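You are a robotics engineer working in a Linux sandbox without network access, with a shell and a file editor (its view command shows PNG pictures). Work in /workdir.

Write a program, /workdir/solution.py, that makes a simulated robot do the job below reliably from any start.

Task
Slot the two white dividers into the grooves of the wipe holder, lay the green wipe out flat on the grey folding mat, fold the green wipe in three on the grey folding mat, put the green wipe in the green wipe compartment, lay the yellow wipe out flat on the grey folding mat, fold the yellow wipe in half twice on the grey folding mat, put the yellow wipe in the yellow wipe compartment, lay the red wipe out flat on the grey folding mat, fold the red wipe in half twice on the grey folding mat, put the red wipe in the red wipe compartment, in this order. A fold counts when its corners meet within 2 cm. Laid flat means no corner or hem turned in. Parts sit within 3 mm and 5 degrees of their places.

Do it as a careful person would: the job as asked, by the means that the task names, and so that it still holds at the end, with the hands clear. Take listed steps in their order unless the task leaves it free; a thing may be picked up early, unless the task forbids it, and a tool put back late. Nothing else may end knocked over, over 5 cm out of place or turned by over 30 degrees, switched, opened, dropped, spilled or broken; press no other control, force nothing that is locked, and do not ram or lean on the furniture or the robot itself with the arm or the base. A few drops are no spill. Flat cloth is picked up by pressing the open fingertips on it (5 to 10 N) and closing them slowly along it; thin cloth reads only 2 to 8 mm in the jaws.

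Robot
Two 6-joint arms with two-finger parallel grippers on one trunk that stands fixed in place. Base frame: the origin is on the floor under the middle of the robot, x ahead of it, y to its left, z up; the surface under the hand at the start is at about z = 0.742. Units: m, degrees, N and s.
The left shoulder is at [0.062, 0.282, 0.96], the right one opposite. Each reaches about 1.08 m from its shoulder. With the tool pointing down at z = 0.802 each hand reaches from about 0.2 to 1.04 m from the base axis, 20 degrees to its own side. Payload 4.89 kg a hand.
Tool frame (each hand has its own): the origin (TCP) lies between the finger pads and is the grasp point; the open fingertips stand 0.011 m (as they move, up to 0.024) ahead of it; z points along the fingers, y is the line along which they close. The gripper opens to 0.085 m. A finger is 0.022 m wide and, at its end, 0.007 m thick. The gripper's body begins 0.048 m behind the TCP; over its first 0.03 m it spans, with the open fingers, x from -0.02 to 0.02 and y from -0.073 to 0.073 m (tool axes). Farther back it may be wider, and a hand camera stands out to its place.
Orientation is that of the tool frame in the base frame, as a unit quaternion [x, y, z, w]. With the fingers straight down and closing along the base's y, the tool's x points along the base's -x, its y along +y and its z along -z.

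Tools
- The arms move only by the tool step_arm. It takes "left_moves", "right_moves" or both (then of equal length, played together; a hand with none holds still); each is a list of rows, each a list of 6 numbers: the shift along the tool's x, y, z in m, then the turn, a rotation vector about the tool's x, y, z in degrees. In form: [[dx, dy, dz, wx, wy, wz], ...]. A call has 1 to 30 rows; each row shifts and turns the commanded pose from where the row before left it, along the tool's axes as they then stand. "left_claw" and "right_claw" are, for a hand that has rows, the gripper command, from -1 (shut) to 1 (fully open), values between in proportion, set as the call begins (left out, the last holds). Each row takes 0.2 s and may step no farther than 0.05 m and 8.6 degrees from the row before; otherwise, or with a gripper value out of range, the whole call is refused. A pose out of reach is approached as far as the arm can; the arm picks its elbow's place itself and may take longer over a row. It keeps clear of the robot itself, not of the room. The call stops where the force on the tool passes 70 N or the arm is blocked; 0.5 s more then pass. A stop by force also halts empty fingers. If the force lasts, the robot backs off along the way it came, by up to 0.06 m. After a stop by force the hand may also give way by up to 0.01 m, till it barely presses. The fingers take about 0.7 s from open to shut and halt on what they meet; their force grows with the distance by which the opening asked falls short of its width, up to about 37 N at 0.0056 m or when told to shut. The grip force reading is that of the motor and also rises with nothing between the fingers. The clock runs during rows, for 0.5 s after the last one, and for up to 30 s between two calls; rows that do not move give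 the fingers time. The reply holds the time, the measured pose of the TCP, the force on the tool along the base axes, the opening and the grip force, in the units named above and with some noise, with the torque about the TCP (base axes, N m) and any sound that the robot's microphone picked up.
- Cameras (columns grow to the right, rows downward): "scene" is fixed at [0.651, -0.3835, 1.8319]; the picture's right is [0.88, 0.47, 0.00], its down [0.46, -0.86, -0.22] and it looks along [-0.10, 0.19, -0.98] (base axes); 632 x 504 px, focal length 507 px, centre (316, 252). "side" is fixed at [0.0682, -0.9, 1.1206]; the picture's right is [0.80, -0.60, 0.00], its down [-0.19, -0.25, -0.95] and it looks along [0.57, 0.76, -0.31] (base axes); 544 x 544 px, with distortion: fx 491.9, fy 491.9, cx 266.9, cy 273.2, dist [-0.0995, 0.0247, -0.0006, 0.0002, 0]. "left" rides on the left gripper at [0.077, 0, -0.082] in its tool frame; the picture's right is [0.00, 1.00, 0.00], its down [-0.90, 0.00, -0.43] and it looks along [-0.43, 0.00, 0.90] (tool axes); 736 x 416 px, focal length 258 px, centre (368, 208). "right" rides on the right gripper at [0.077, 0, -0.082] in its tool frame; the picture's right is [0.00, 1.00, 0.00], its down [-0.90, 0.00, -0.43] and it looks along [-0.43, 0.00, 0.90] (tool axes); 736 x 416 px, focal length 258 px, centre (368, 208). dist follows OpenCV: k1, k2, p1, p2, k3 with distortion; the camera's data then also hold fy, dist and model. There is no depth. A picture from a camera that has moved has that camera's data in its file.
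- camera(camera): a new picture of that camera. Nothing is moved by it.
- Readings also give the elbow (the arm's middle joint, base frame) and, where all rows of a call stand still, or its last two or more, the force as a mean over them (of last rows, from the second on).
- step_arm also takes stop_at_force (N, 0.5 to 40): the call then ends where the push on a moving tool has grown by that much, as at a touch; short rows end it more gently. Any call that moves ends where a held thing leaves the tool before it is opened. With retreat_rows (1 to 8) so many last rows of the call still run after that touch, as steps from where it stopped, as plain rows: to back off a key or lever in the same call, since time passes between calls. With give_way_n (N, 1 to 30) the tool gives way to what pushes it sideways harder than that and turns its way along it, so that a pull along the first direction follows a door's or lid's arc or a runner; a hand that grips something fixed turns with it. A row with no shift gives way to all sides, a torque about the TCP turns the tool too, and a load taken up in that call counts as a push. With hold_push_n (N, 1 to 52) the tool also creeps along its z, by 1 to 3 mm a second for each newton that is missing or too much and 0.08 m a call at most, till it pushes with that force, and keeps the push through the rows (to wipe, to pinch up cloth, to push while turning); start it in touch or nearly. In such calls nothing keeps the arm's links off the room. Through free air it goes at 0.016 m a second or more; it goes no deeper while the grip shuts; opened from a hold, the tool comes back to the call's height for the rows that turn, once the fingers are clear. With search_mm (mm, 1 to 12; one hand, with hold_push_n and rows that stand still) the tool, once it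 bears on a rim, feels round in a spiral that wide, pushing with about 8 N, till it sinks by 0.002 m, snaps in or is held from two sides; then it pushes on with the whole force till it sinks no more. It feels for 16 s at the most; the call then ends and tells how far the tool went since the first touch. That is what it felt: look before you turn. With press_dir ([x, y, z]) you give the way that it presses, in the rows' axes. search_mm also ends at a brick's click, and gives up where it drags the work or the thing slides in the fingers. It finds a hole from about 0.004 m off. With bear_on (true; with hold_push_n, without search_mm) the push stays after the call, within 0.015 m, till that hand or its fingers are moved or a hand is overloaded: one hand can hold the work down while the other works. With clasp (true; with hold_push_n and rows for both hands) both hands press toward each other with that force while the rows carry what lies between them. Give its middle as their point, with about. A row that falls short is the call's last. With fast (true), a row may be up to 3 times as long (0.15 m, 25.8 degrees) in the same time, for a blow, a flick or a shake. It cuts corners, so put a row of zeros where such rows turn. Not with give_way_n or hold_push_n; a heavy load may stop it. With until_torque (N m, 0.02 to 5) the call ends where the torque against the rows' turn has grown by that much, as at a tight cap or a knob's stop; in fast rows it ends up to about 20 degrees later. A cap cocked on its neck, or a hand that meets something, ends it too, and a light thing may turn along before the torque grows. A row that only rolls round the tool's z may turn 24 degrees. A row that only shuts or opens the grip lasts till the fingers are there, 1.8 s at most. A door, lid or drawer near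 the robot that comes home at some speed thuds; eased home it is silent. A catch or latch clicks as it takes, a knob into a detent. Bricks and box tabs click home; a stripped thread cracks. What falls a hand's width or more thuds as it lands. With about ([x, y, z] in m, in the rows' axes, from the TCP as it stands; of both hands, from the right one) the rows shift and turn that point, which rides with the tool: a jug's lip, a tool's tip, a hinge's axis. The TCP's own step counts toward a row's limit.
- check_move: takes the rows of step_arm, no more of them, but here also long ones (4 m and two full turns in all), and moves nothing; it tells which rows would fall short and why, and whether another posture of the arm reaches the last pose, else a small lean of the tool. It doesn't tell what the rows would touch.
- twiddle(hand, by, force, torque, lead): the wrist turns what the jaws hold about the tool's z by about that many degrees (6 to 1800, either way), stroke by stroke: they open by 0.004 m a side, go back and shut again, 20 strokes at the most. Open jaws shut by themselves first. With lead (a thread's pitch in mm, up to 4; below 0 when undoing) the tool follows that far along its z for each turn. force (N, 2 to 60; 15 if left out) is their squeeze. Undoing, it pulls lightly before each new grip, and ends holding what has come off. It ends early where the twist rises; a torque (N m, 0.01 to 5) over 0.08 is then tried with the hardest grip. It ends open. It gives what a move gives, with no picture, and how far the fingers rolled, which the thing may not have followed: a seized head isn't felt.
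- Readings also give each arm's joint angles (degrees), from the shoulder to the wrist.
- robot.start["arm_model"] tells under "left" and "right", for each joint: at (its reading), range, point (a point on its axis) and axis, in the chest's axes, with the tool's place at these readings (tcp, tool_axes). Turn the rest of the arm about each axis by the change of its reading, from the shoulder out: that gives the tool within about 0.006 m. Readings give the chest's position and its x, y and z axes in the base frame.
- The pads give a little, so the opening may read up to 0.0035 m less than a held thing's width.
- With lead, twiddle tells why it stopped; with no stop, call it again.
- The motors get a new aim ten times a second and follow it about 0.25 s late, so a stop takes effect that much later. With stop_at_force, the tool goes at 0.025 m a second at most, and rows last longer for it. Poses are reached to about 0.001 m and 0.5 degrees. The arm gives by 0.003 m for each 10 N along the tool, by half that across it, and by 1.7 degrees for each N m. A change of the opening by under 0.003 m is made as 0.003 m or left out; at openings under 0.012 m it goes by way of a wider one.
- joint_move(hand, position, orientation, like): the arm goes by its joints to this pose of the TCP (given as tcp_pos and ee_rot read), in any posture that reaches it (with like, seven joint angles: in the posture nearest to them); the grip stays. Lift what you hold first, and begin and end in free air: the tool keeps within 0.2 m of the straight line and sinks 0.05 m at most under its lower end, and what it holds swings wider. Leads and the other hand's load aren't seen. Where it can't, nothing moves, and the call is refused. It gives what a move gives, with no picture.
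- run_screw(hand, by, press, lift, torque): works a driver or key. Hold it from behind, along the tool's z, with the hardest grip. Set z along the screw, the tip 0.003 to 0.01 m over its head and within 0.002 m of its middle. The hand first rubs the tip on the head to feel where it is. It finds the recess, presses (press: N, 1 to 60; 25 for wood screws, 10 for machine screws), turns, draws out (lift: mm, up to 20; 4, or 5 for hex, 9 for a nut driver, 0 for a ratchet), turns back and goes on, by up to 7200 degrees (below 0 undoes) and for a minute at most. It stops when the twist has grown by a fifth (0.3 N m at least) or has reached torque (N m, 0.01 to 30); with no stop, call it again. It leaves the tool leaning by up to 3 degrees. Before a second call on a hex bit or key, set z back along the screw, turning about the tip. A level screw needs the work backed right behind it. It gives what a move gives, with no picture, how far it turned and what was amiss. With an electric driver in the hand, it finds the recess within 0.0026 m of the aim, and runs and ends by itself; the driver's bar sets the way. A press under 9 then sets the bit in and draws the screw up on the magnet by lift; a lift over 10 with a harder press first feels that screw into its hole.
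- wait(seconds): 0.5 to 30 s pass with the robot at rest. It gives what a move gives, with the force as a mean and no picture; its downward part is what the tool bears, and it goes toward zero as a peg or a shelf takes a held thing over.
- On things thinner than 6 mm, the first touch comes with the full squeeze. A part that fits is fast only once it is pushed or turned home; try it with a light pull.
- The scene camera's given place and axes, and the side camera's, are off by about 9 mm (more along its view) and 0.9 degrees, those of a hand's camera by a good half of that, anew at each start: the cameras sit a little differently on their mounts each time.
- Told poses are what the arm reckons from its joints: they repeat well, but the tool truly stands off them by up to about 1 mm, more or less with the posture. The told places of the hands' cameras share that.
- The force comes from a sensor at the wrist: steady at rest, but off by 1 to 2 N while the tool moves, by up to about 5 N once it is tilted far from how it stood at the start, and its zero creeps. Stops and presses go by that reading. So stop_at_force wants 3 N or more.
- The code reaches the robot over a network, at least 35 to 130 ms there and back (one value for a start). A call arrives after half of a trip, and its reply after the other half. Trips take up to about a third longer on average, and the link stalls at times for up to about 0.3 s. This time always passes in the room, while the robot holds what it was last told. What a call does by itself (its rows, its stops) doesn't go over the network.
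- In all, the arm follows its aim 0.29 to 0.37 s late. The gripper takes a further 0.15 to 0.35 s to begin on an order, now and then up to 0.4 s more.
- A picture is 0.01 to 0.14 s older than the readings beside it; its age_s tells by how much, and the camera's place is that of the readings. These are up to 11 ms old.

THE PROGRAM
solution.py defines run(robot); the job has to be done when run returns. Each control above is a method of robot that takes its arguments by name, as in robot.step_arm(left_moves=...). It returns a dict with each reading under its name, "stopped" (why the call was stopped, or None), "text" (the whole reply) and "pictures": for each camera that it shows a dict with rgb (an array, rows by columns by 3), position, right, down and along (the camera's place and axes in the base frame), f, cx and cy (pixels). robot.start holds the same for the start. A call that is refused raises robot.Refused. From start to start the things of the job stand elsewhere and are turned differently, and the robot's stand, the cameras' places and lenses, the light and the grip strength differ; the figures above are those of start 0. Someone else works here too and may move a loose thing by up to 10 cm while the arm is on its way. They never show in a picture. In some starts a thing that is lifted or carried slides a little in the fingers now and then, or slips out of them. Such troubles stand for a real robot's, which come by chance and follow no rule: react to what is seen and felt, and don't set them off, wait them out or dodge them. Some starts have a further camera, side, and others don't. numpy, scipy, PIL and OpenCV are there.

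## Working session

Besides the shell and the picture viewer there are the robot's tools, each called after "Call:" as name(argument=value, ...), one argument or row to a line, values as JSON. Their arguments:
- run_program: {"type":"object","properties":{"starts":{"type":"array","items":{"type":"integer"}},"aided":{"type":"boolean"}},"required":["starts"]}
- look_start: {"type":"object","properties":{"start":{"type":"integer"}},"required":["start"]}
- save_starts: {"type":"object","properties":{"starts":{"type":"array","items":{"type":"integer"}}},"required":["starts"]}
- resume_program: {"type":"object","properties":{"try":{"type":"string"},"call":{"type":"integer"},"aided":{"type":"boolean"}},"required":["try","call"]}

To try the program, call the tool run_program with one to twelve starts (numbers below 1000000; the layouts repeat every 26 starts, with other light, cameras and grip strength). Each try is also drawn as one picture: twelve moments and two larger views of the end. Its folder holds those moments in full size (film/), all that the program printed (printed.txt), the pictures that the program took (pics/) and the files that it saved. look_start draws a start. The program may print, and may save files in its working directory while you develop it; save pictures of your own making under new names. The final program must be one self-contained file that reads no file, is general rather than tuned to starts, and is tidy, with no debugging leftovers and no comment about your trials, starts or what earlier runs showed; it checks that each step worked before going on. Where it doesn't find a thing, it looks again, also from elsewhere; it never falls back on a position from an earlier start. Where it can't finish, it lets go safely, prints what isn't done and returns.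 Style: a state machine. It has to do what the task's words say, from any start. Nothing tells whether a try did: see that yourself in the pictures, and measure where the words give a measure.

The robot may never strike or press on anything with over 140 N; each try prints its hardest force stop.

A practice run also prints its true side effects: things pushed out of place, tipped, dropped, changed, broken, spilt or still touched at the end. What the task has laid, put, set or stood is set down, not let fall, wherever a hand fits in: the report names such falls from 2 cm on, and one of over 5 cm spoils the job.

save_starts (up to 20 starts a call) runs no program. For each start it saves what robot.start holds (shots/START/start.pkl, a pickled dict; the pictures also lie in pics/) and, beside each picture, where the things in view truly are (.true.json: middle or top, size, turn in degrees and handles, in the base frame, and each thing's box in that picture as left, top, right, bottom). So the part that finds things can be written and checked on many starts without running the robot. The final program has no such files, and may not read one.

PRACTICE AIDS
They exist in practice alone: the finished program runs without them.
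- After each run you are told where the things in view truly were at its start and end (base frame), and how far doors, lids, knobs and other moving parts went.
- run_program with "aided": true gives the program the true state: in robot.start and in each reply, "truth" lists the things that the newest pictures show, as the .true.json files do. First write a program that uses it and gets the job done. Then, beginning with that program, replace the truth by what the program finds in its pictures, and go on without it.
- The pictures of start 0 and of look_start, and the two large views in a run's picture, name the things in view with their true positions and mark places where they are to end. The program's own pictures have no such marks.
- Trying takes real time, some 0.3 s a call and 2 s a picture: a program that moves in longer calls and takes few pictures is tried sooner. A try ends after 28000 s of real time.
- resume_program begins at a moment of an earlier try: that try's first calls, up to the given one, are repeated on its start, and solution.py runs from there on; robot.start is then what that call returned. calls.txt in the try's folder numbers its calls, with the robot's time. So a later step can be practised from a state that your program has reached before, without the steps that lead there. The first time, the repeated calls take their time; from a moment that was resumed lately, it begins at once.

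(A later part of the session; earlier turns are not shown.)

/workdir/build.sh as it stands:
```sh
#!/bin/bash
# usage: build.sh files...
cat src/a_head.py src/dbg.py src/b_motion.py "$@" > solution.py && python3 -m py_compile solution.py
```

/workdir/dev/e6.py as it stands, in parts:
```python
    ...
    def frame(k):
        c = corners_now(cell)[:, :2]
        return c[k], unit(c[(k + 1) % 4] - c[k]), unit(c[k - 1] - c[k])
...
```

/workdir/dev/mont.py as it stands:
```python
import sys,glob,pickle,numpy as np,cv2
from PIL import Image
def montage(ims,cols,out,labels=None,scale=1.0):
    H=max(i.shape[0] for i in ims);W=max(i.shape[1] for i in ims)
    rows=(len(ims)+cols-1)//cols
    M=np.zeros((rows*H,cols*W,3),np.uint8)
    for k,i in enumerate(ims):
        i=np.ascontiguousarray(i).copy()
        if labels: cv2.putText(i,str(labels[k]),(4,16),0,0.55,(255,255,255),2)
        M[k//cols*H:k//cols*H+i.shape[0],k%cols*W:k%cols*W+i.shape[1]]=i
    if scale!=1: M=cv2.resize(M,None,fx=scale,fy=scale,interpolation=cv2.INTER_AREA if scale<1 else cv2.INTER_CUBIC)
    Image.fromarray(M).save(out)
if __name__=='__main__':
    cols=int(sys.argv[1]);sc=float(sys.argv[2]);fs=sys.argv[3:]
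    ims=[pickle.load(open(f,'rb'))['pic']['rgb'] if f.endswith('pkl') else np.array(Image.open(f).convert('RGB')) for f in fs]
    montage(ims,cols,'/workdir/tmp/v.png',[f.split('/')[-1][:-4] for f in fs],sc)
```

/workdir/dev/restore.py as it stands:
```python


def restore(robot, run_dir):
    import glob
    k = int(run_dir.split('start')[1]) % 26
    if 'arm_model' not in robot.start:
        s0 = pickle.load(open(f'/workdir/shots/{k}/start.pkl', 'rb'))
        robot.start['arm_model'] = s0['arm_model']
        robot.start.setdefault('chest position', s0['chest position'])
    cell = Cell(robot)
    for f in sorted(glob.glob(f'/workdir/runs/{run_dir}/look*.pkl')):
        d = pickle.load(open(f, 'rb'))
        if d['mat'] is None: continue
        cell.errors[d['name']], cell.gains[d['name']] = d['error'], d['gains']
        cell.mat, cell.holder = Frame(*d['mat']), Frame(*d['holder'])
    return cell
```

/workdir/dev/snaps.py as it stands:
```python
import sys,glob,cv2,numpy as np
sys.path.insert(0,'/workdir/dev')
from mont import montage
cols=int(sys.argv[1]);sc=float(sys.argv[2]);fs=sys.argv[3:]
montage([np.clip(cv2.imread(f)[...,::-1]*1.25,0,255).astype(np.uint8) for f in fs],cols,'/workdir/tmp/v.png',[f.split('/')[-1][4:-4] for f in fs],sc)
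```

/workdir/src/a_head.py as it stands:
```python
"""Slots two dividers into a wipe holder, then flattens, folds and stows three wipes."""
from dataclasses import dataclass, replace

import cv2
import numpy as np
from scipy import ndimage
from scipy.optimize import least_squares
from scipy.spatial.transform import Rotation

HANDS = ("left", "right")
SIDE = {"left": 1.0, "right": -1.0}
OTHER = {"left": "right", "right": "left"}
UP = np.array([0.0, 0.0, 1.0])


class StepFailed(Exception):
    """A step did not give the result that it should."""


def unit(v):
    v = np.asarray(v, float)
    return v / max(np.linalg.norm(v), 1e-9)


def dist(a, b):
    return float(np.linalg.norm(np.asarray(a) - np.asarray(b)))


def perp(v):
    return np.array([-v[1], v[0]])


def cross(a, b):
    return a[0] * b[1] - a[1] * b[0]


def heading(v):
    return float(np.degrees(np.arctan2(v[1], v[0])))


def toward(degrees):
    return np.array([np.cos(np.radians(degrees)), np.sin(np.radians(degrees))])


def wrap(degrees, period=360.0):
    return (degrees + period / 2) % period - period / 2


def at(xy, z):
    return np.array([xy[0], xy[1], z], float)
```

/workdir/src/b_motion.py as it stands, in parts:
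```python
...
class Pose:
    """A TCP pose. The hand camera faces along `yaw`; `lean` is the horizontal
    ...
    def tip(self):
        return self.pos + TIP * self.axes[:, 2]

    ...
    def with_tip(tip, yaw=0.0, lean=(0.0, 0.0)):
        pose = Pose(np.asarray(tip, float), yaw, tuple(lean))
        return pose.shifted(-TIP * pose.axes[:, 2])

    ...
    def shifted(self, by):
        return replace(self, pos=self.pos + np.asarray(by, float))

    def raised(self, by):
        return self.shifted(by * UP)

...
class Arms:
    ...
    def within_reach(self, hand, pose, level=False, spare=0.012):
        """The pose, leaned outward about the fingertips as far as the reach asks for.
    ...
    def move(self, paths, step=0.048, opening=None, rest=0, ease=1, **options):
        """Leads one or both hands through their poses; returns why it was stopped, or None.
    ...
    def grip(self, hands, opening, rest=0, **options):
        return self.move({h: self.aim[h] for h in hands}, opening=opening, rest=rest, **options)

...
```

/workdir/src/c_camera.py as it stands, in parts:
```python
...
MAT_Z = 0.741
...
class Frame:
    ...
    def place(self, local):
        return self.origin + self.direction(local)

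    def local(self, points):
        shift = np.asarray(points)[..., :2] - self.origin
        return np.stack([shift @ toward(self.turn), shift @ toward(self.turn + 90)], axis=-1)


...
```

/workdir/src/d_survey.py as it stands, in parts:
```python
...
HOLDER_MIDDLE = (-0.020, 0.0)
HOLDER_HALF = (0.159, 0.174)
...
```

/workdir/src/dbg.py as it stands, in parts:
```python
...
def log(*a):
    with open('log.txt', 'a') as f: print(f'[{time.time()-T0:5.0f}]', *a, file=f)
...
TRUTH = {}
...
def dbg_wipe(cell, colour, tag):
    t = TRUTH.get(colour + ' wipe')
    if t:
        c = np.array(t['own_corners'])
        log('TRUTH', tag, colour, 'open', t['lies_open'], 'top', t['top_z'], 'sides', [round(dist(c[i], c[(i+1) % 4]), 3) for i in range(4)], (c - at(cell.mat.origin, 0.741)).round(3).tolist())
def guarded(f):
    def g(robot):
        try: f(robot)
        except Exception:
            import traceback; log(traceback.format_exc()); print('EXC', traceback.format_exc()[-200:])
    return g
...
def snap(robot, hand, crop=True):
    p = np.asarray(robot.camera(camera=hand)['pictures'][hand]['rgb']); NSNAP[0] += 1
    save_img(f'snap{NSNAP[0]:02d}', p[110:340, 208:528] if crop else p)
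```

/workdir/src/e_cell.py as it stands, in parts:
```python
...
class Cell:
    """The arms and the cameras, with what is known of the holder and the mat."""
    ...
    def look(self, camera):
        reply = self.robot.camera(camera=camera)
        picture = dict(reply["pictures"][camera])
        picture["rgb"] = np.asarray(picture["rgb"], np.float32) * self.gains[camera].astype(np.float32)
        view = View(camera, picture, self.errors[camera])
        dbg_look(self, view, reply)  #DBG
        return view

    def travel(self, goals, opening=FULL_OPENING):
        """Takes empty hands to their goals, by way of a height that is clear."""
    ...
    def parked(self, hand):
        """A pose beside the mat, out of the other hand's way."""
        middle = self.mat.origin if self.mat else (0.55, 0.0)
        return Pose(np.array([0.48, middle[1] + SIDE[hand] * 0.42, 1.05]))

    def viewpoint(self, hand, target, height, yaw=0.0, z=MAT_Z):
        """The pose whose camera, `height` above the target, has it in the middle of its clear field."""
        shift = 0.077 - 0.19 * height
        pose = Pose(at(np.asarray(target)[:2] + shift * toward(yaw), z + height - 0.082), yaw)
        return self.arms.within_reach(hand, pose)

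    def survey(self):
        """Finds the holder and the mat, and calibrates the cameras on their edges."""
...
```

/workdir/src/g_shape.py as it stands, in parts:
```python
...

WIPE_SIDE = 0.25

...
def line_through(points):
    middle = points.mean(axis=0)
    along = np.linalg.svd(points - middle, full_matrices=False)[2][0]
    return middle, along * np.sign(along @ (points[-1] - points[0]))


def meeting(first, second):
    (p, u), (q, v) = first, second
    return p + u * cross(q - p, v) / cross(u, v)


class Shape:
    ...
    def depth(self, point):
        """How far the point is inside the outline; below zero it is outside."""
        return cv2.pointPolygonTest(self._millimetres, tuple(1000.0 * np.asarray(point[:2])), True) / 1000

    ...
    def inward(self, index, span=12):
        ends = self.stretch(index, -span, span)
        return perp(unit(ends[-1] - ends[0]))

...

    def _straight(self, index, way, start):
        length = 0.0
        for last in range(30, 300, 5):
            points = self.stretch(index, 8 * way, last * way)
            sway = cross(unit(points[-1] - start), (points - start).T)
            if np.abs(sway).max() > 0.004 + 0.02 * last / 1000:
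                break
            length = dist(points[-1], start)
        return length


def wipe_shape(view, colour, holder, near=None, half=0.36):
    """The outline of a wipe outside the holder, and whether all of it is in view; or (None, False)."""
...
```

View /workdir/tmp/a.png

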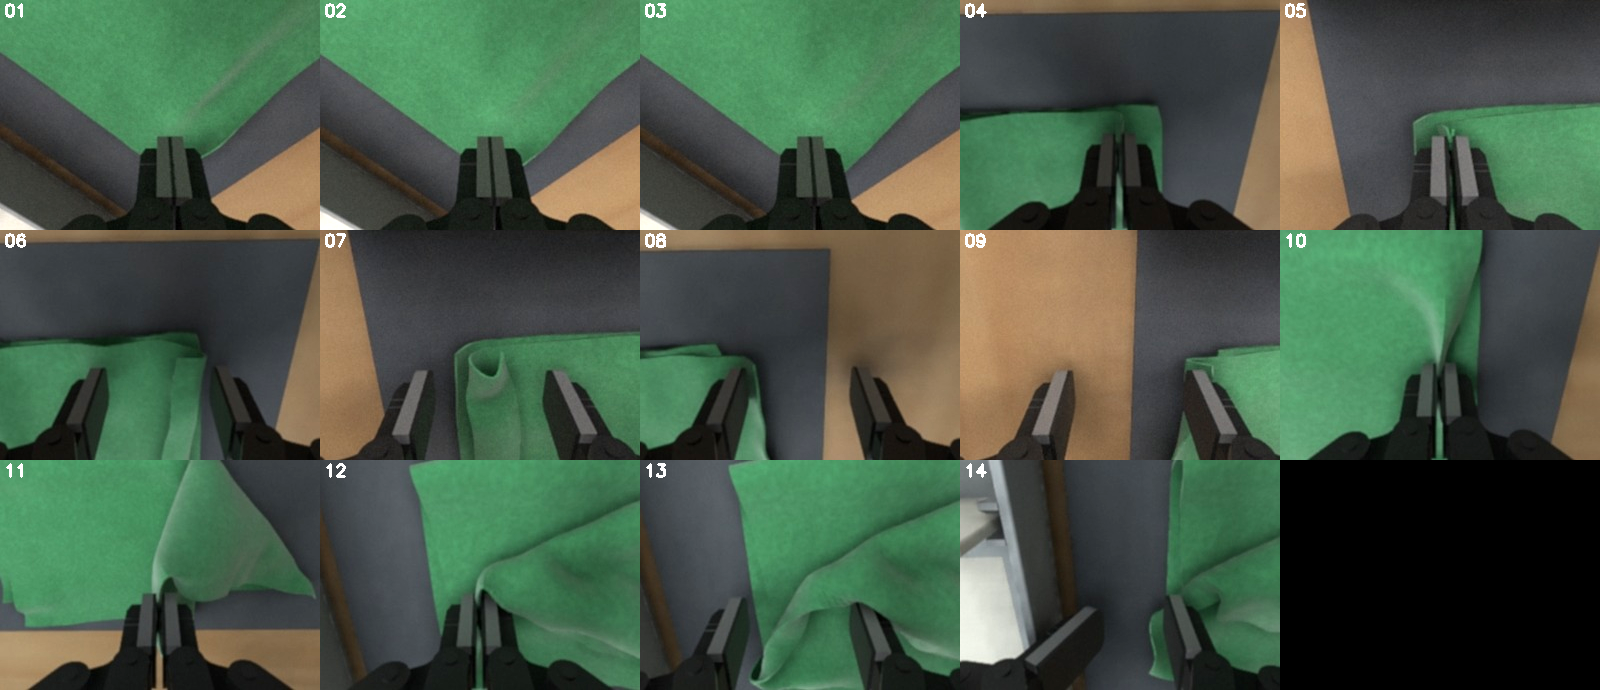

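View /workdir/tmp/v.png

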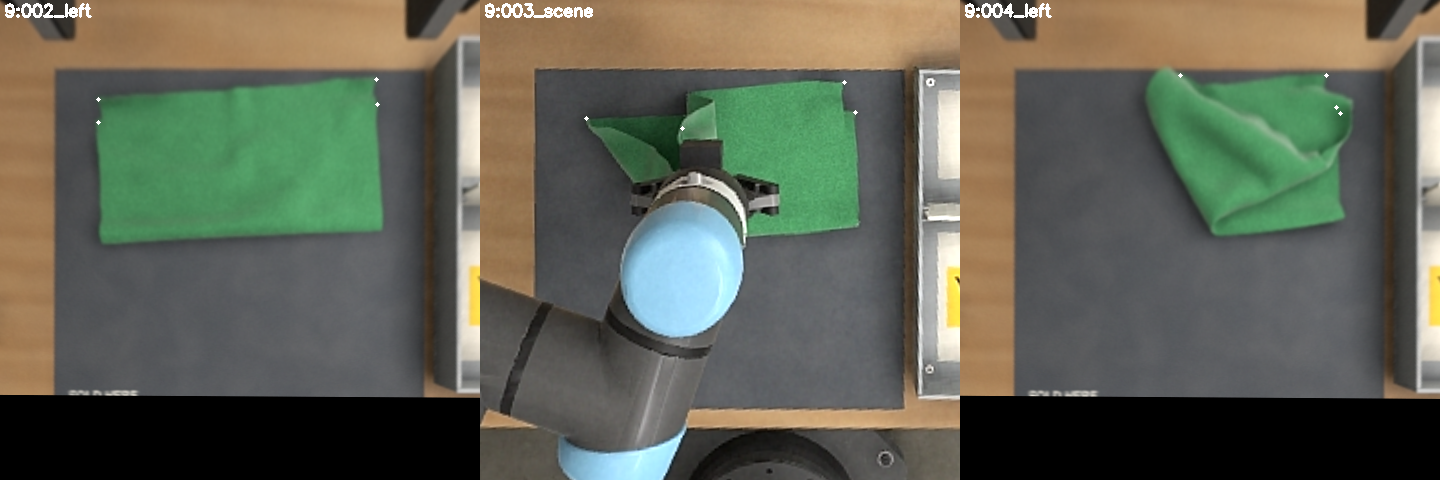

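```bash
cd /workdir && grep -n camera runs/009_start9/calls.txt | tail -9 | head -3; cat > dev/xp.py <<'E'

def ext(W): return np.sqrt(0.057**2 - (W / 2 - 0.006)**2) - 0.0567
def xpinch(cell, hand, e, n, W, off, tilt=0.0, steps=1, anchor=0.0, push=7.0, z=0.0, pics=True):
    """e: hem point, n: inward; the outer finger's inner face starts `off` outside the hem"""
    arms = cell.arms
    yaw = wrap(heading(n) + 90, 180)
    if abs(yaw) > 60: yaw = -SIDE[hand] * abs(yaw) if np.sign(yaw) == -SIDE[hand] else yaw - 180 * np.sign(yaw)
    pose = Pose.with_tip(at(e + (W / 2 - off) * n, MAT_Z + z + ext(W) + (W / 2 + 0.007) * np.sin(np.radians(tilt))), yaw, n * tilt)
    cell.travel({hand: pose.raised(0.04), OTHER[hand]: cell.parked(OTHER[hand])}, opening=W)
    arms.move({hand: pose.raised(0.004)}, step=0.02)
    arms.grip([hand], None, rest=4, hold_push_n=push); log('torque', arms.reading[hand + '_torque'])
    if pics: snap(cell.robot, hand)
    for k in range(1, steps + 1):
        w = W * (1 - k / steps)
        if anchor: arms.move({hand: arms.aim[hand].shifted(at(anchor * n * W / 2 / steps, 0))}, opening=w, rest=1, hold_push_n=push)
        else: arms.grip([hand], w, rest=1, hold_push_n=push)
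    if pics: snap(cell.robot, hand)
E
cat > dev/e8.py <<'E'

def run(robot):
    cell = restore(robot, '007_start9'); arms = cell.arms
    def C(): return np.array(TRUTH['green wipe']['own_corners'])[:, :2]
    def T(tag): dbg_wipe(cell, 'green', tag)
    def check(hand, W):
        T('pinched'); p = arms.aim[hand]
        arms.move({hand: p.raised(0.03)}, step=0.015); T('lifted'); snap(robot, hand)
        arms.move({hand: p.raised(0.001)}, step=0.015); arms.grip([hand], W); arms.move({hand: p.raised(0.04)}); T('let go'); snap(robot, hand)
    cell.look('left'); T('start'); c = C()
    for name, p in (('mat', cell.mat.place((-0.1, 0.05))), ('two', cell.mat.place((0.07, 0.05)))):
        q = Pose.with_tip(at(p, MAT_Z)); cell.travel({'left': q.raised(0.03)}, opening=0.0); arms.move({'left': q.raised(0.006)})
        for F in (3, 7, 15): arms.grip(['left'], None, rest=8, hold_push_n=F)
    u = unit(c[3] - c[0]); back = -perp(u)
    log('V1'); xpinch(cell, 'left', c[0] + 0.02 * back, u, 0.045, 0.006, tilt=5, z=0.0); check('left', 0.045)
    c = C()
    log('V2'); xpinch(cell, 'right', c[3] + 0.02 * back, -u, 0.045, 0.006, tilt=5, steps=4, anchor=1.0); check('right', 0.045)
    log('V3'); xpinch(cell, 'left', (c[0] + c[3]) / 2 + 0.07 * back + 0.03 * u, -u, 0.06, 0.0, z=0.003, push=15); check('left', 0.06)
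run = guarded(run)
E
./build.sh src/[c-h]_*.py dev/restore.py dev/xp.py dev/e8.py; cat runs/009_start9/calls.txt | sed -n '88,96p'
```

```text
88:88 128.4 s camera
91:91 131.7 s camera
96:96 139.6 s camera
88 128.4 s camera
89 129.4 s step_arm
90 131.6 s step_arm
91 131.7 s camera
92 134.3 s step_arm
93 135.5 s step_arm
94 136.6 s step_arm
95 139.4 s step_arm
96 139.6 s camera
```

Call:
resume_program(
  try="009_start9",
  call=91,
  aided=true,
)

```text
start 9: the program ran to its end; ended at 210 s after 54 calls; force stops 0; side effects: none; picture: runs/010_start9/film.png
truly, at the start (base frame, m): white divider middle [0.851, -0.315, 0.78], turned -90.0 degrees; white divider middle [0.895, -0.315, 0.78], turned -90.0 degrees; green wipe middle [0.945, 0.1, 0.756], its own corners [[0.969, 0.131, 0.741], [0.907, 0.194, 0.763], [0.848, 0.034, 0.741], [0.963, -0.002, 0.745]], 31% lying open; grey folding mat top [0.638, 0.045, 0.741], turned -90.0 degrees; green wipe compartment top [0.744, -0.323, 0.744], turned -90.0 degrees; yellow wipe middle [0.548, 0.394, 0.756], its own corners [[0.52, 0.358, 0.741], [0.583, 0.293, 0.75], [0.608, 0.481, 0.741], [0.471, 0.508, 0.744]], 36% lying open; yellow wipe compartment top [0.582, -0.237, 0.744], turned -90.0 degrees; red wipe middle [0.806, 0.421, 0.756], its own corners [[0.778, 0.449, 0.741], [0.701, 0.412, 0.753], [0.884, 0.385, 0.742], [0.916, 0.487, 0.746]], 35% lying open; red wipe compartment top [0.582, -0.409, 0.744], turned -90.0 degrees
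truly, at the end (base frame, m): white divider middle [0.673, -0.238, 0.772], turned -90.0 degrees; white divider middle [0.895, -0.305, 0.78], turned -90.0 degrees; green wipe middle [0.714, 0.052, 0.748], its own corners [[0.743, 0.187, 0.751], [0.759, 0.172, 0.753], [0.798, -0.056, 0.744], [0.771, -0.061, 0.746]], 47% lying open; grey folding mat top [0.638, 0.045, 0.741], turned -90.0 degrees; green wipe compartment top [0.744, -0.323, 0.744], turned -90.0 degrees; yellow wipe middle [0.548, 0.394, 0.756], its own corners [[0.52, 0.358, 0.741], [0.583, 0.293, 0.75], [0.608, 0.481, 0.741], [0.471, 0.508, 0.744]], 36% lying open; yellow wipe compartment top [0.582, -0.237, 0.744], turned -90.0 degrees; red wipe middle [0.806, 0.421, 0.756], its own corners [[0.778, 0.449, 0.741], [0.701, 0.412, 0.753], [0.884, 0.385, 0.742], [0.916, 0.487, 0.746]], 35% lying open; red wipe compartment top [0.582, -0.409, 0.744], turned -90.0 degrees
```

```bash
cd /workdir && cat > dev/last.sh <<'E'
#!/bin/bash
# usage: last.sh pattern [cols]
R=$(ls -d runs/* | tail -1); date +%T; grep -E "$1|Trace|Error|stopped" $R/log.txt | sed -E 's/^\[ *[0-9]+\] +//; s/sides \[[^]]*\] //; s/\([0-9.]+s, real [0-9.]+\) //; s/0\.0/.0/g; s/\{.hold_push_n.: /{/' | cut -c1-${3:-170}; python3 dev/snaps.py ${2:-4} 1 $R/snap*
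E
chmod +x dev/last.sh; dev/last.sh "hold_push|TRUTH|torque|V[0-9]"
```

```text
14:43:17
TRUTH start green open 0.53 top 0.757 [[0.117, 0.141, .002], [0.131, 0.135, .016], [0.154, -0.133, .01], [0.132, -0.135, .007]]
t=139.2 l [0.5388, .0966, 0.7653] e6 F[0.1, 0.7, 2.6] o.0 {3}  
t=141.8 l [0.5388, .0966, 0.7653] e0 F[-0.9, 1.1, 5.3] o.0 {7}  
t=144.5 l [0.5388, .0965, 0.7652] e2 F[-3.2, 2.9, 15.0] o.0 {15}  
t=152.5 l [0.7076, .0953, 0.7674] e4 F[-0.8, -0.1, 3.1] o.0 {3}  
t=155.1 l [0.7076, .0953, 0.7672] e0 F[-1.9, 0.4, 6.8] o.0 {7}  
t=157.6 l [0.7076, .0952, 0.7671] e2 F[-4.1, 1.2, 15.5] o.0 {15}  
V1
t=163.0 l [0.7363, 0.1714, 0.7652] e4 F[-1.5, .0, 7.1] o.0452 {7.0}  
torque [0.25, 0.18, .04]
t=165.2 l [0.7363, 0.1719, 0.7674] e4 F[-1.7, 0.7, 6.1] o.0024 {7.0}  
TRUTH pinched green open 0.53 top 0.767 [[0.11, 0.131, .001], [0.111, 0.126, .026], [0.169, -0.118, .011], [0.131, -0.135, .009]]
TRUTH lifted green open 0.53 top 0.793 [[0.109, 0.132, .025], [0.11, 0.125, .052], [0.17, -0.117, .011], [0.131, -0.134, .01]]
TRUTH let go green open 0.54 top 0.759 [[0.109, 0.144, .007], [0.12, 0.138, .012], [0.17, -0.117, .011], [0.132, -0.13, .011]]
V2
t=177.4 r [0.7489, -.0707, 0.7656] e4 F[-2.0, -0.7, 5.9] o.0452 {7.0}  
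torque [-.09, .03, -.02]
t=178.7 r [0.7494, -.0674, 0.7665] e3 F[-2.0, -7.6, 7.9] o.0335 {7.0}  
t=18.0 r [0.7489, -.0605, 0.7668] e3 F[1.3, -4.3, 6.0] o.022 {7.0}  
t=181.2 r [0.7484, -.0538, 0.7672] e2 F[-1.5, -2.1, 6.4] o.008 {7.0}  
t=183.0 r [0.7483, -.0496, 0.7672] e2 F[0.2, -5.7, 6.3] o.0044 {7.0}  
TRUTH pinched green open 0.5 top 0.765 [[0.109, 0.144, .007], [0.12, 0.138, .012], [0.159, -0.112, .024], [0.129, -.094, .004]]
TRUTH lifted green open 0.5 top 0.788 [[0.109, 0.144, .007], [0.12, 0.138, .012], [0.159, -0.107, .047], [0.128, -.093, .03]]
TRUTH let go green open 0.5 top 0.767 [[0.109, 0.144, .007], [0.12, 0.138, .012], [0.159, -0.108, .008], [0.134, -0.103, .007]]
V3
t=197.4 l [0.6899, .0492, 0.762] e5 F[-0.7, 1.5, 14.9] o.06 {15}  
torque [0.27, 0.23, -.01]
t=203.5 l [0.6905, .0498, 0.7674] e9 F[0.7, 5.5, 15.6] o.0027 {15}  
TRUTH pinched green open 0.42 top 0.778 [[0.107, 0.142, .01], [0.119, 0.127, .015], [0.157, -0.101, .006], [0.133, -0.107, .005]]
TRUTH lifted green open 0.42 top 0.791 [[0.105, 0.141, .009], [0.118, 0.121, .018], [0.159, -.099, .007], [0.133, -0.107, .005]]
TRUTH let go green open 0.47 top 0.772 [[0.105, 0.141, .01], [0.121, 0.126, .012], [0.16, -0.102, .003], [0.133, -0.107, .005]]
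```

View /workdir/tmp/v.png

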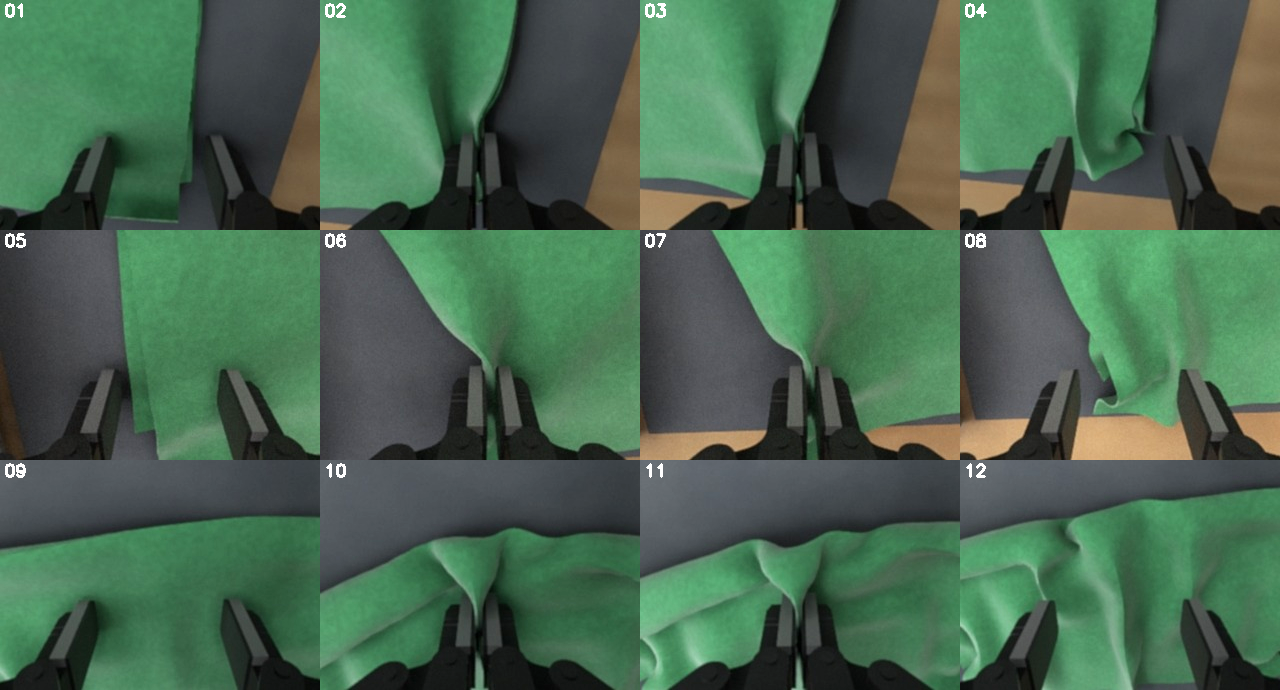

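```bash
cd /workdir && cat > src/h_cloth.py <<'E'

# ---------------------------------------------------------------- handling cloth

PLY = 0.001                 # thickness of one layer
BITE = 0.034                # how much cloth a pinch gathers
EDGE_GAP = 0.005            # from the outer finger to the edge of the cloth
PINCH_PUSH = 7.0
HELD = 0.0005               # the jaws read more than this with cloth between them
FINGER = 0.007              # thickness of a fingertip


def tip_shortfall(opening):
    """How far the fingertips stand back from their shut position at this opening."""
    return 0.0567 - np.sqrt(0.057 ** 2 - (opening / 2 - 0.006) ** 2)


@dataclass(frozen=True)
class Grip:
    """A pinch across an edge of a wipe. The inner finger stays where it is set down on the cloth;
    the outer one runs along the mat and gathers all layers against it."""
    edge: np.ndarray
    inward: np.ndarray
    yaw: float
    layers: int = 1
    lean: float = 0.0       # about the closing line, the fingers pointing along the yaw

    @property
    def anchor(self):
        return self.edge + BITE * self.inward

    def pose(self, opening):
        drop = (self.layers + 1) * PLY
        tilt = np.degrees(drop / (BITE + EDGE_GAP + FINGER))
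        height = MAT_Z + drop / 2 - tip_shortfall(opening) + 0.011 * abs(np.sin(np.radians(self.lean)))
        lean = tilt * self.inward + self.lean * toward(self.yaw)
        return Pose.with_tip(at(self.anchor - opening / 2 * self.inward, height), self.yaw, lean)


def spreading_lean(apart):
    """Hands that work close together lean away from each other."""
    return float(np.interp(apart, (0.10, 0.23), (30.0, 0.0)))


class Cloth:
    """What the hands do with a wipe."""

    def __init__(self, cell):
        self.cell, self.arms = cell, cell.arms

    def holds(self, hands):
        return all(self.arms.opening(h) > HELD for h in hands)

    def pinch(self, grips):
        arms, opening = self.arms, BITE + EDGE_GAP
        poses = {h: arms.within_reach(h, grip.pose(opening), level=True) for h, grip in grips.items()}
        goals = {h: self.cell.parked(h) for h in HANDS} | {h: pose.raised(0.045) for h, pose in poses.items()}
        self.cell.travel(goals, opening=opening)
        if arms.move({h: pose.raised(0.003) for h, pose in poses.items()}, step=0.022):
            raise StepFailed("a hand met something above the wipe")
        arms.grip(grips, None, rest=2, hold_push_n=PINCH_PUSH)
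        for share in (2 / 3, 1 / 3, 0.0):
            follow = {h: arms.aim[h].shifted(at(grip.inward * opening / 6, 0.0)) for h, grip in grips.items()}
            arms.move(follow, opening=share * opening, hold_push_n=PINCH_PUSH)
        if max(arms.opening(h) for h in grips) > 0.003:
            arms.grip(grips, 0.0)
        if not self.holds(grips):
            raise StepFailed("the pinch did not catch the wipe")

    def carry(self, paths, **options):
        """Leads the holding hands through their poses."""
        arms = self.arms
        stopped = arms.move({h: [arms.within_reach(h, p) for p in path] for h, path in paths.items()}, **options)
        if not self.holds(paths):
            raise StepFailed("the wipe slipped from the fingers")
        if stopped and "stop_at_force" not in options:
            raise StepFailed("a hand met something on its way")

    def smooth_off(self, ways, layers):
        """Lets go, and strokes the gathered edge flat with the hind finger."""
        arms, opening = self.arms, P['open']
        arms.grip(ways, opening)
        dbg_wipe(self.cell, P['colour'], 'opened')  #DBG
        paths = {}
        for h, way in ways.items():
            here = arms.aim[h]
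            level = here.raised(MAT_Z + (layers + P['gap']) * PLY - tip_shortfall(opening) - here.tip[2])
            reach = opening / 2 + BITE + 0.006
            paths[h] = [level, level.shifted(at(reach * way, 0.0)), level.shifted(at(reach * way, 0.05))]
        arms.move({h: [arms.within_reach(h, p, level=True) for p in path] for h, path in paths.items()}, step=0.014)

    def draw_out(self, hand):
        """Hangs the wipe from one hand and draws it over the table's edge, aslant across the mat."""
        mat, here = self.cell.mat, self.arms.aim[hand]
        start, end = mat.place((-0.21, -0.10)), mat.place((0.10, 0.15))
        way = unit(end - start)
        yaw = heading(way) - 90
        self.carry({hand: [Pose.with_tip(at(here.tip, MAT_Z + 0.30), here.yaw),
                           Pose.with_tip(at(start, MAT_Z + 0.38), yaw)]}, ease=4)
        self.carry({hand: [Pose.with_tip(at(start, MAT_Z + 0.30), yaw),
                           Pose.with_tip(at(end, MAT_Z + 0.010), yaw)]}, step=0.04, ease=4)
        self.smooth_off({hand: way}, 4)

    def spread(self):
        """Hangs the wipe taut between both hands and draws it over the table's edge onto the mat."""
        mat, arms = self.cell.mat, self.arms

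        def poses(width, lean, *places):
            middle = 0.012 + max(0.0, width / 2 - 0.13)
            yaws = {h: mat.turn - 90 * SIDE[h] for h in HANDS}
            return {h: [Pose.with_tip(at(mat.place((x, middle + SIDE[h] * width / 2)), MAT_Z + z), yaws[h],
                                      lean * toward(yaws[h])) for x, z in places] for h in HANDS}

        width = dist(arms.aim["left"].tip, arms.aim["right"].tip)
        lean = spreading_lean(width)
        paths = poses(width, lean, (-0.12, 0.30), (-0.215, 0.30))
        self.carry({h: [arms.aim[h].raised(0.10)] + paths[h] for h in HANDS}, ease=3)
        self.carry(poses(0.37, lean, (-0.215, 0.30)), step=0.01, stop_at_force=3)
        width = dist(arms.aim["left"].tip, arms.aim["right"].tip) - 0.006
        log('width', width); dbg_wipe(self.cell, P['colour'], 'taut')  #DBG
        self.carry(poses(width, spreading_lean(width), (-0.215, 0.20), (-0.08, 0.12), (0.105, 0.006)), step=0.035, ease=4)
        self.smooth_off({h: toward(mat.turn) for h in HANDS}, 1)

    def stroke(self, hand, start, end, layers=1):
        """Strokes just above the cloth with the shut fingers, which lays down what stands up."""
        yaw = wrap(heading(end - start) + 90, 180)
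        first, last = (Pose.with_tip(at(p, MAT_Z + (layers + 2.5) * PLY), yaw) for p in (start, end))
        path = [self.arms.within_reach(hand, p) for p in (first.raised(0.04), first, last, last.raised(0.04))]
        self.cell.travel({hand: path[0], OTHER[hand]: self.cell.parked(OTHER[hand])}, opening=0.0)
        self.arms.move({hand: path[1:]}, step=0.016)

    def turn_over(self, grips, targets, layers):
        """Leads the pinched edge in an arc till it would lie flat on the targets, and lets go there."""
        paths, ways = {}, {}
        for h, grip in grips.items():
            ways[h] = unit(targets[h] - grip.edge)
            start, end = self.arms.aim[h].tip[:2], targets[h] - (BITE + P['short']) * ways[h]
            radius, lean = dist(start, end) / 2, grip.lean * toward(grip.yaw)
            paths[h] = [Pose.with_tip(at((start + end) / 2 - np.cos(a) * (end - start) / 2,
                                         MAT_Z + (layers + 5) * PLY + P['arc'] * radius * np.sin(a)), grip.yaw, lean)
                        for a in np.linspace(0.0, np.pi, 9)[1:]]
        self.carry(paths, step=0.025)
        dbg_wipe(self.cell, P['colour'], 'carried')  #DBG
        self.smooth_off(ways, layers)
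E
python3 - <<'E'
s=open('/workdir/src/g_shape.py').read()
s=s.replace("WIPE_SIDE = 0.25","WIPE_SIDE = 0.275")
s=s.replace('''    def _straight(self''','''    def frame_corners(self):
        """The corners, anticlockwise, of the quadrilateral that the middle parts of four sides make."""
        corners = cv2.boxPoints(cv2.minAreaRect(self._millimetres)) / 1000.0
        if cross(corners[1] - corners[0], corners[2] - corners[1]) < 0:
            corners = corners[::-1]
        for band in (0.03, 0.012):
            lines = []
            for a, b in zip(corners, np.roll(corners, -1, axis=0)):
                along, aside = (self.points - a) @ unit(b - a) / dist(a, b), cross(unit(b - a), (self.points - a).T)
                chosen = np.flatnonzero((np.abs(along - 0.5) < 0.36) & (np.abs(aside) < band))
                lines.append(line_through(self.points[chosen]) if len(chosen) > 20 else (a, unit(b - a)))
            corners = np.array([meeting(lines[k - 1], lines[k]) for k in range(4)])
        return corners

    def _straight(self''')
open('/workdir/src/g_shape.py','w').write(s)
E
cat > src/i_flat.py <<'E'

# ---------------------------------------------------------------- laying a wipe out flat

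class Sheet:
    """A wipe's outline, compared with the quadrilateral that its sides make."""

    def __init__(self, shape):
        self.shape, self.corners = shape, shape.frame_corners()
        following = np.roll(self.corners, -1, axis=0)
        self.sides = np.linalg.norm(following - self.corners, axis=1)
        self.middle = self.corners.mean(axis=0)
        self.missing = np.array([-shape.depth(c) for c in self.corners])
        self.dents = np.array([max(-shape.depth(a + t * (b - a)) for t in np.linspace(0.15, 0.85, 15))
                               for a, b in zip(self.corners, following)])
        diagonals = np.linalg.norm(self.corners[:2] - self.corners[2:], axis=1)
        self.skew = abs(diagonals[0] - diagonals[1])

    def is_open(self):
        return self.sides.min() > 0.85 * WIPE_SIDE and np.ptp(self.sides) < 0.025 and self.dents.max() < 0.015

    def is_flat(self):
        return (self.is_open() and np.ptp(self.sides) < 0.014 and self.skew < 0.02
                and self.dents.max() < 0.007 and self.missing.max() < 0.010)

    def in_frame(self, frame):
        """The corners in the order near right, far right, far left, near left."""
        first = np.argmin(frame.local(self.corners).sum(axis=1))
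        return np.roll(self.corners, -first, axis=0)


def squareness(corner):
    """From 0 to 1: how much a corner of the outline looks like one of the wipe's own."""
    angle = np.exp(-0.5 * ((corner.angle - 90) / 9) ** 2)
    sharp = np.exp(-0.5 * (max(0.0, corner.blunt - 0.004) / 0.005) ** 2)
    return float(angle * sharp * np.interp(min(corner.lengths), (0.0, 0.05), (0.3, 1.0)))


@dataclass(frozen=True)
class Hold:
    """A place on the outline where a hand may pinch; `along` is the way of the edge there."""
    point: np.ndarray
    inward: np.ndarray
    along: np.ndarray


def corner_hold(corner, side, distance=None):
    along = corner.edges[side]
    return Hold(corner.point + (P['hold'] if distance is None else distance) * along, perp(along) * (1, -1)[side], along)


def pair_grips(first, second, mat):
    """Shares two holds out to the hands, so that spreading turns the wipe over where it can."""
    options = []
    for left, right in ((first, second), (second, first)):
        line = wrap(heading(left.point - right.point) - mat.turn - 90)
        turned_over = sum(np.sign(cross(hold.inward, left.point - right.point)) for hold in (left, right))
        options.append((abs(line) - 12 * turned_over, left, right, line))
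    _, left, right, line = min(options, key=lambda option: option[0])
    lean, grips = spreading_lean(dist(left.point, right.point)), {}
    for h, hold in (("left", left), ("right", right)):
        facing = mat.turn + line - 90 * SIDE[h]
        grips[h] = Grip(hold.point, hold.inward, facing + wrap(heading(hold.along) - facing, 180), lean=lean)
    return grips


def spreading_choices(shape, mat):
    """Pairs of holds by which the wipe may be spread, each with a score."""
    corners = [c for c in shape.corners() if squareness(c) > 0.15]
    for k, a in enumerate(corners):
        for b in corners[:k]:
            way, apart = unit(b.point - a.point), dist(a.point, b.point)
            if apart < WIPE_SIDE + 0.025:
                sides = [int(np.argmax([edge @ w for edge in c.edges])) for c, w in ((a, way), (b, -way))]
                facing = min(a.edges[sides[0]] @ way, -b.edges[sides[1]] @ way)
                score = squareness(a) * squareness(b) * np.interp(facing, (-0.3, 0.9), (0.4, 1.0))
                yield score * (1.0 if sides[0] != sides[1] else 0.7), corner_hold(a, sides[0]), corner_hold(b, sides[1])
        for side, length in enumerate(a.lengths):
            length = min(length, WIPE_SIDE)
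            yield (0.45 * squareness(a) * length / WIPE_SIDE, corner_hold(a, side),
                   corner_hold(a, side, length - 0.025))
        for index in range(0, len(shape.points), 15):
            hold = Hold(shape.points[index], shape.inward(index), perp(shape.inward(index)))
            way, apart = unit(hold.point - a.point), dist(hold.point, a.point)
            side = int(np.argmax([edge @ way for edge in a.edges]))
            if apart < WIPE_SIDE and abs(hold.along @ way) > 0.5 and shape.depth(hold.point + BITE * hold.inward) > 0.008:
                yield 0.1 * squareness(a) * apart / WIPE_SIDE, corner_hold(a, side), hold
E
cat > dev/e9.py <<'E'

P = dict(open=0.05, gap=3.5, short=0.004, arc=0.75, hold=0.018, inset=0.03)
def observe(cell, colour, tag, hand='left'):
    cell.travel({hand: cell.viewpoint(hand, cell.mat.origin, 0.45), OTHER[hand]: cell.parked(OTHER[hand])})
    v = cell.look(hand); dbg_wipe(cell, colour, tag)
    return wipe_shape(v, colour, cell.holder, cell.mat.origin)[0]

def clear_of_holder(cell, p):
    return (np.abs(cell.holder.local(p) - HOLDER_MIDDLE) - HOLDER_HALF).max() > 0.045

def recover(cell):
    arms = cell.arms
    hs = [h for h in HANDS if arms.aim[h].pos[2] < 1.0 or arms.opening(h) < 0.02]
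    held = [h for h in hs if HELD < arms.opening(h) < 0.02]
    if held and max(arms.aim[h].tip[2] for h in held) > MAT_Z + 0.05:
        h = held[0]; o = OTHER[h]
        arms.grip([o], 0.05); arms.move({o: arms.aim[o].shifted([0, SIDE[o] * 0.1, 0.05])}); cell.travel({o: cell.parked(o)}); Cloth(cell).draw_out(h)
    elif hs: arms.grip(hs, 0.04)

def single(cell, cloth, sh, hand, rng):
    cs = sorted(sh.corners(), key=lambda c: -squareness(c) - 0.5 * rng.random())
    for c in cs:
        if c.angle > 60 and c.blunt < 0.012:
            hold = corner_hold(c, int(np.argmax(c.lengths)), 0.03)
            if clear_of_holder(cell, hold.point): break
    else:
        i = int(np.argmax(np.linalg.norm(sh.points - sh.middle, axis=1))); hold = Hold(sh.points[i], unit(sh.middle - sh.points[i]), perp(unit(sh.middle - sh.points[i])))
    az = heading(hold.point - cell.arms.shoulder[hand][:2])
    cloth.pinch({hand: Grip(hold.point, hold.inward, az + wrap(heading(hold.along) - az, 180), 2)})
    cloth.draw_out(hand)

def flatten(cell, cloth, colour, rng):
    stroked = 0
    for it in range(12):
        sh = observe(cell, colour, f'obs{it}')
        try:
            if sh is None or dist(sh.middle, cell.mat.origin) > 0.2:
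                c = np.array(TRUTH[colour + ' wipe']['centre'][:2]); hand = 'left'
                cell.travel({hand: cell.viewpoint(hand, c, 0.33, heading(c - cell.arms.shoulder[hand][:2]))})
                sh, _ = wipe_shape(cell.look(hand), colour, cell.holder, c, 0.25)
                log('ACT fetch'); single(cell, cloth, sh, hand, rng); continue
            s = Sheet(sh)
            log('SHEET', s.sides.round(3), 'miss', s.missing.round(3), 'dent', s.dents.round(3), round(s.skew, 3))
            if s.is_flat(): return s
            if s.is_open() and stroked < 1 and 0.010 <= s.missing.max() < 0.035:
                stroked += 1
                for c, m in zip(s.corners, s.missing):
                    if m > 0.007:
                        d = unit(c - s.middle); log('ACT stroke', m)
                        cloth.stroke('left' if cell.mat.local(c)[1] > 0 else 'right', c - (2 * m + 0.035) * d, c + 0.008 * d)
                continue
            stroked = 0; best = None
            for score, a, b in spreading_choices(sh, cell.mat):
                if dist(a.point, b.point) < 0.11 or not (clear_of_holder(cell, a.point) and clear_of_holder(cell, b.point)): continue
                g = pair_grips(a, b, cell.mat)
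                flips = sum(np.sign(cross(g[h].inward, g['left'].edge - g['right'].edge)) for h in HANDS)
                score *= (0.85 + 0.3 * rng.random()) * (0.8 + 0.1 * flips)
                if best is None or score > best[0]: best = (score, g, flips)
            if best is None: log('ACT single'); single(cell, cloth, sh, 'left', rng); continue
            log('ACT spread', round(best[0], 2), 'flips', best[2], [(cell.mat.local(g.edge).round(3), round(g.yaw)) for g in best[1].values()])
            cloth.pinch(best[1]); cloth.spread()
        except StepFailed as e:
            log('FAILED', e); recover(cell)

def fold(cell, cloth, a, b, ta, tb, layers, inset):
    """a, b: carried corners (left, right); ta, tb: their targets"""
    u, w = unit(b - a), unit(tb - ta); n = perp(u) * np.sign(perp(u) @ (ta - a))
    grips = {'left': Grip(a + inset * u, n, heading(u), layers, spreading_lean(dist(a, b) - 2 * inset)), 'right': Grip(b - inset * u, n, heading(-u), layers, spreading_lean(dist(a, b) - 2 * inset))}
    cloth.pinch(grips); dbg_wipe(cell, P['colour'], 'pinched')
    cloth.turn_over(grips, {'left': ta + inset * w, 'right': tb - inset * w}, 2 * layers)

def run(robot):
    k = int(os.getcwd().split('start')[-1]); rng = np.random.default_rng(0)
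    colour = P['colour'] = ['green', 'yellow', 'red'][k % 3]
    P['inset'] = [0.018, 0.045][k % 2]
    cell = Cell(robot); cell.survey(); cloth = Cloth(cell)
    if colour + ' wipe' not in TRUTH: cell.travel({h: cell.parked(h) for h in HANDS}); cell.look('scene')
    s = flatten(cell, cloth, colour, rng)
    if not s: return
    nr, fr, fl, nl = s.in_frame(cell.mat)
    fold(cell, cloth, fl, fr, nl, nr, 1, P['inset'])
    s = Sheet(observe(cell, colour, 'fold1')); log('SHEET', s.sides.round(3), 'miss', s.missing.round(3), 'dent', s.dents.round(3))
    nr, fr, fl, nl = s.in_frame(cell.mat)
    e = nr + 0.055 * unit(fr - nr); t = nl + 0.055 * unit(fl - nl)
    g = {'right': Grip(e, perp(unit(fr - nr)), heading(fr - nr), 2)}
    cloth.pinch(g); dbg_wipe(cell, colour, 'pinched'); cloth.turn_over(g, {'right': t}, 4)
    s = Sheet(observe(cell, colour, 'fold2')); log('SHEET', s.sides.round(3), 'miss', s.missing.round(3), 'dent', s.dents.round(3))
run = guarded(run)
E
./build.sh src/[c-i]_*.py dev/e9.py
```

```text
(no output)
```

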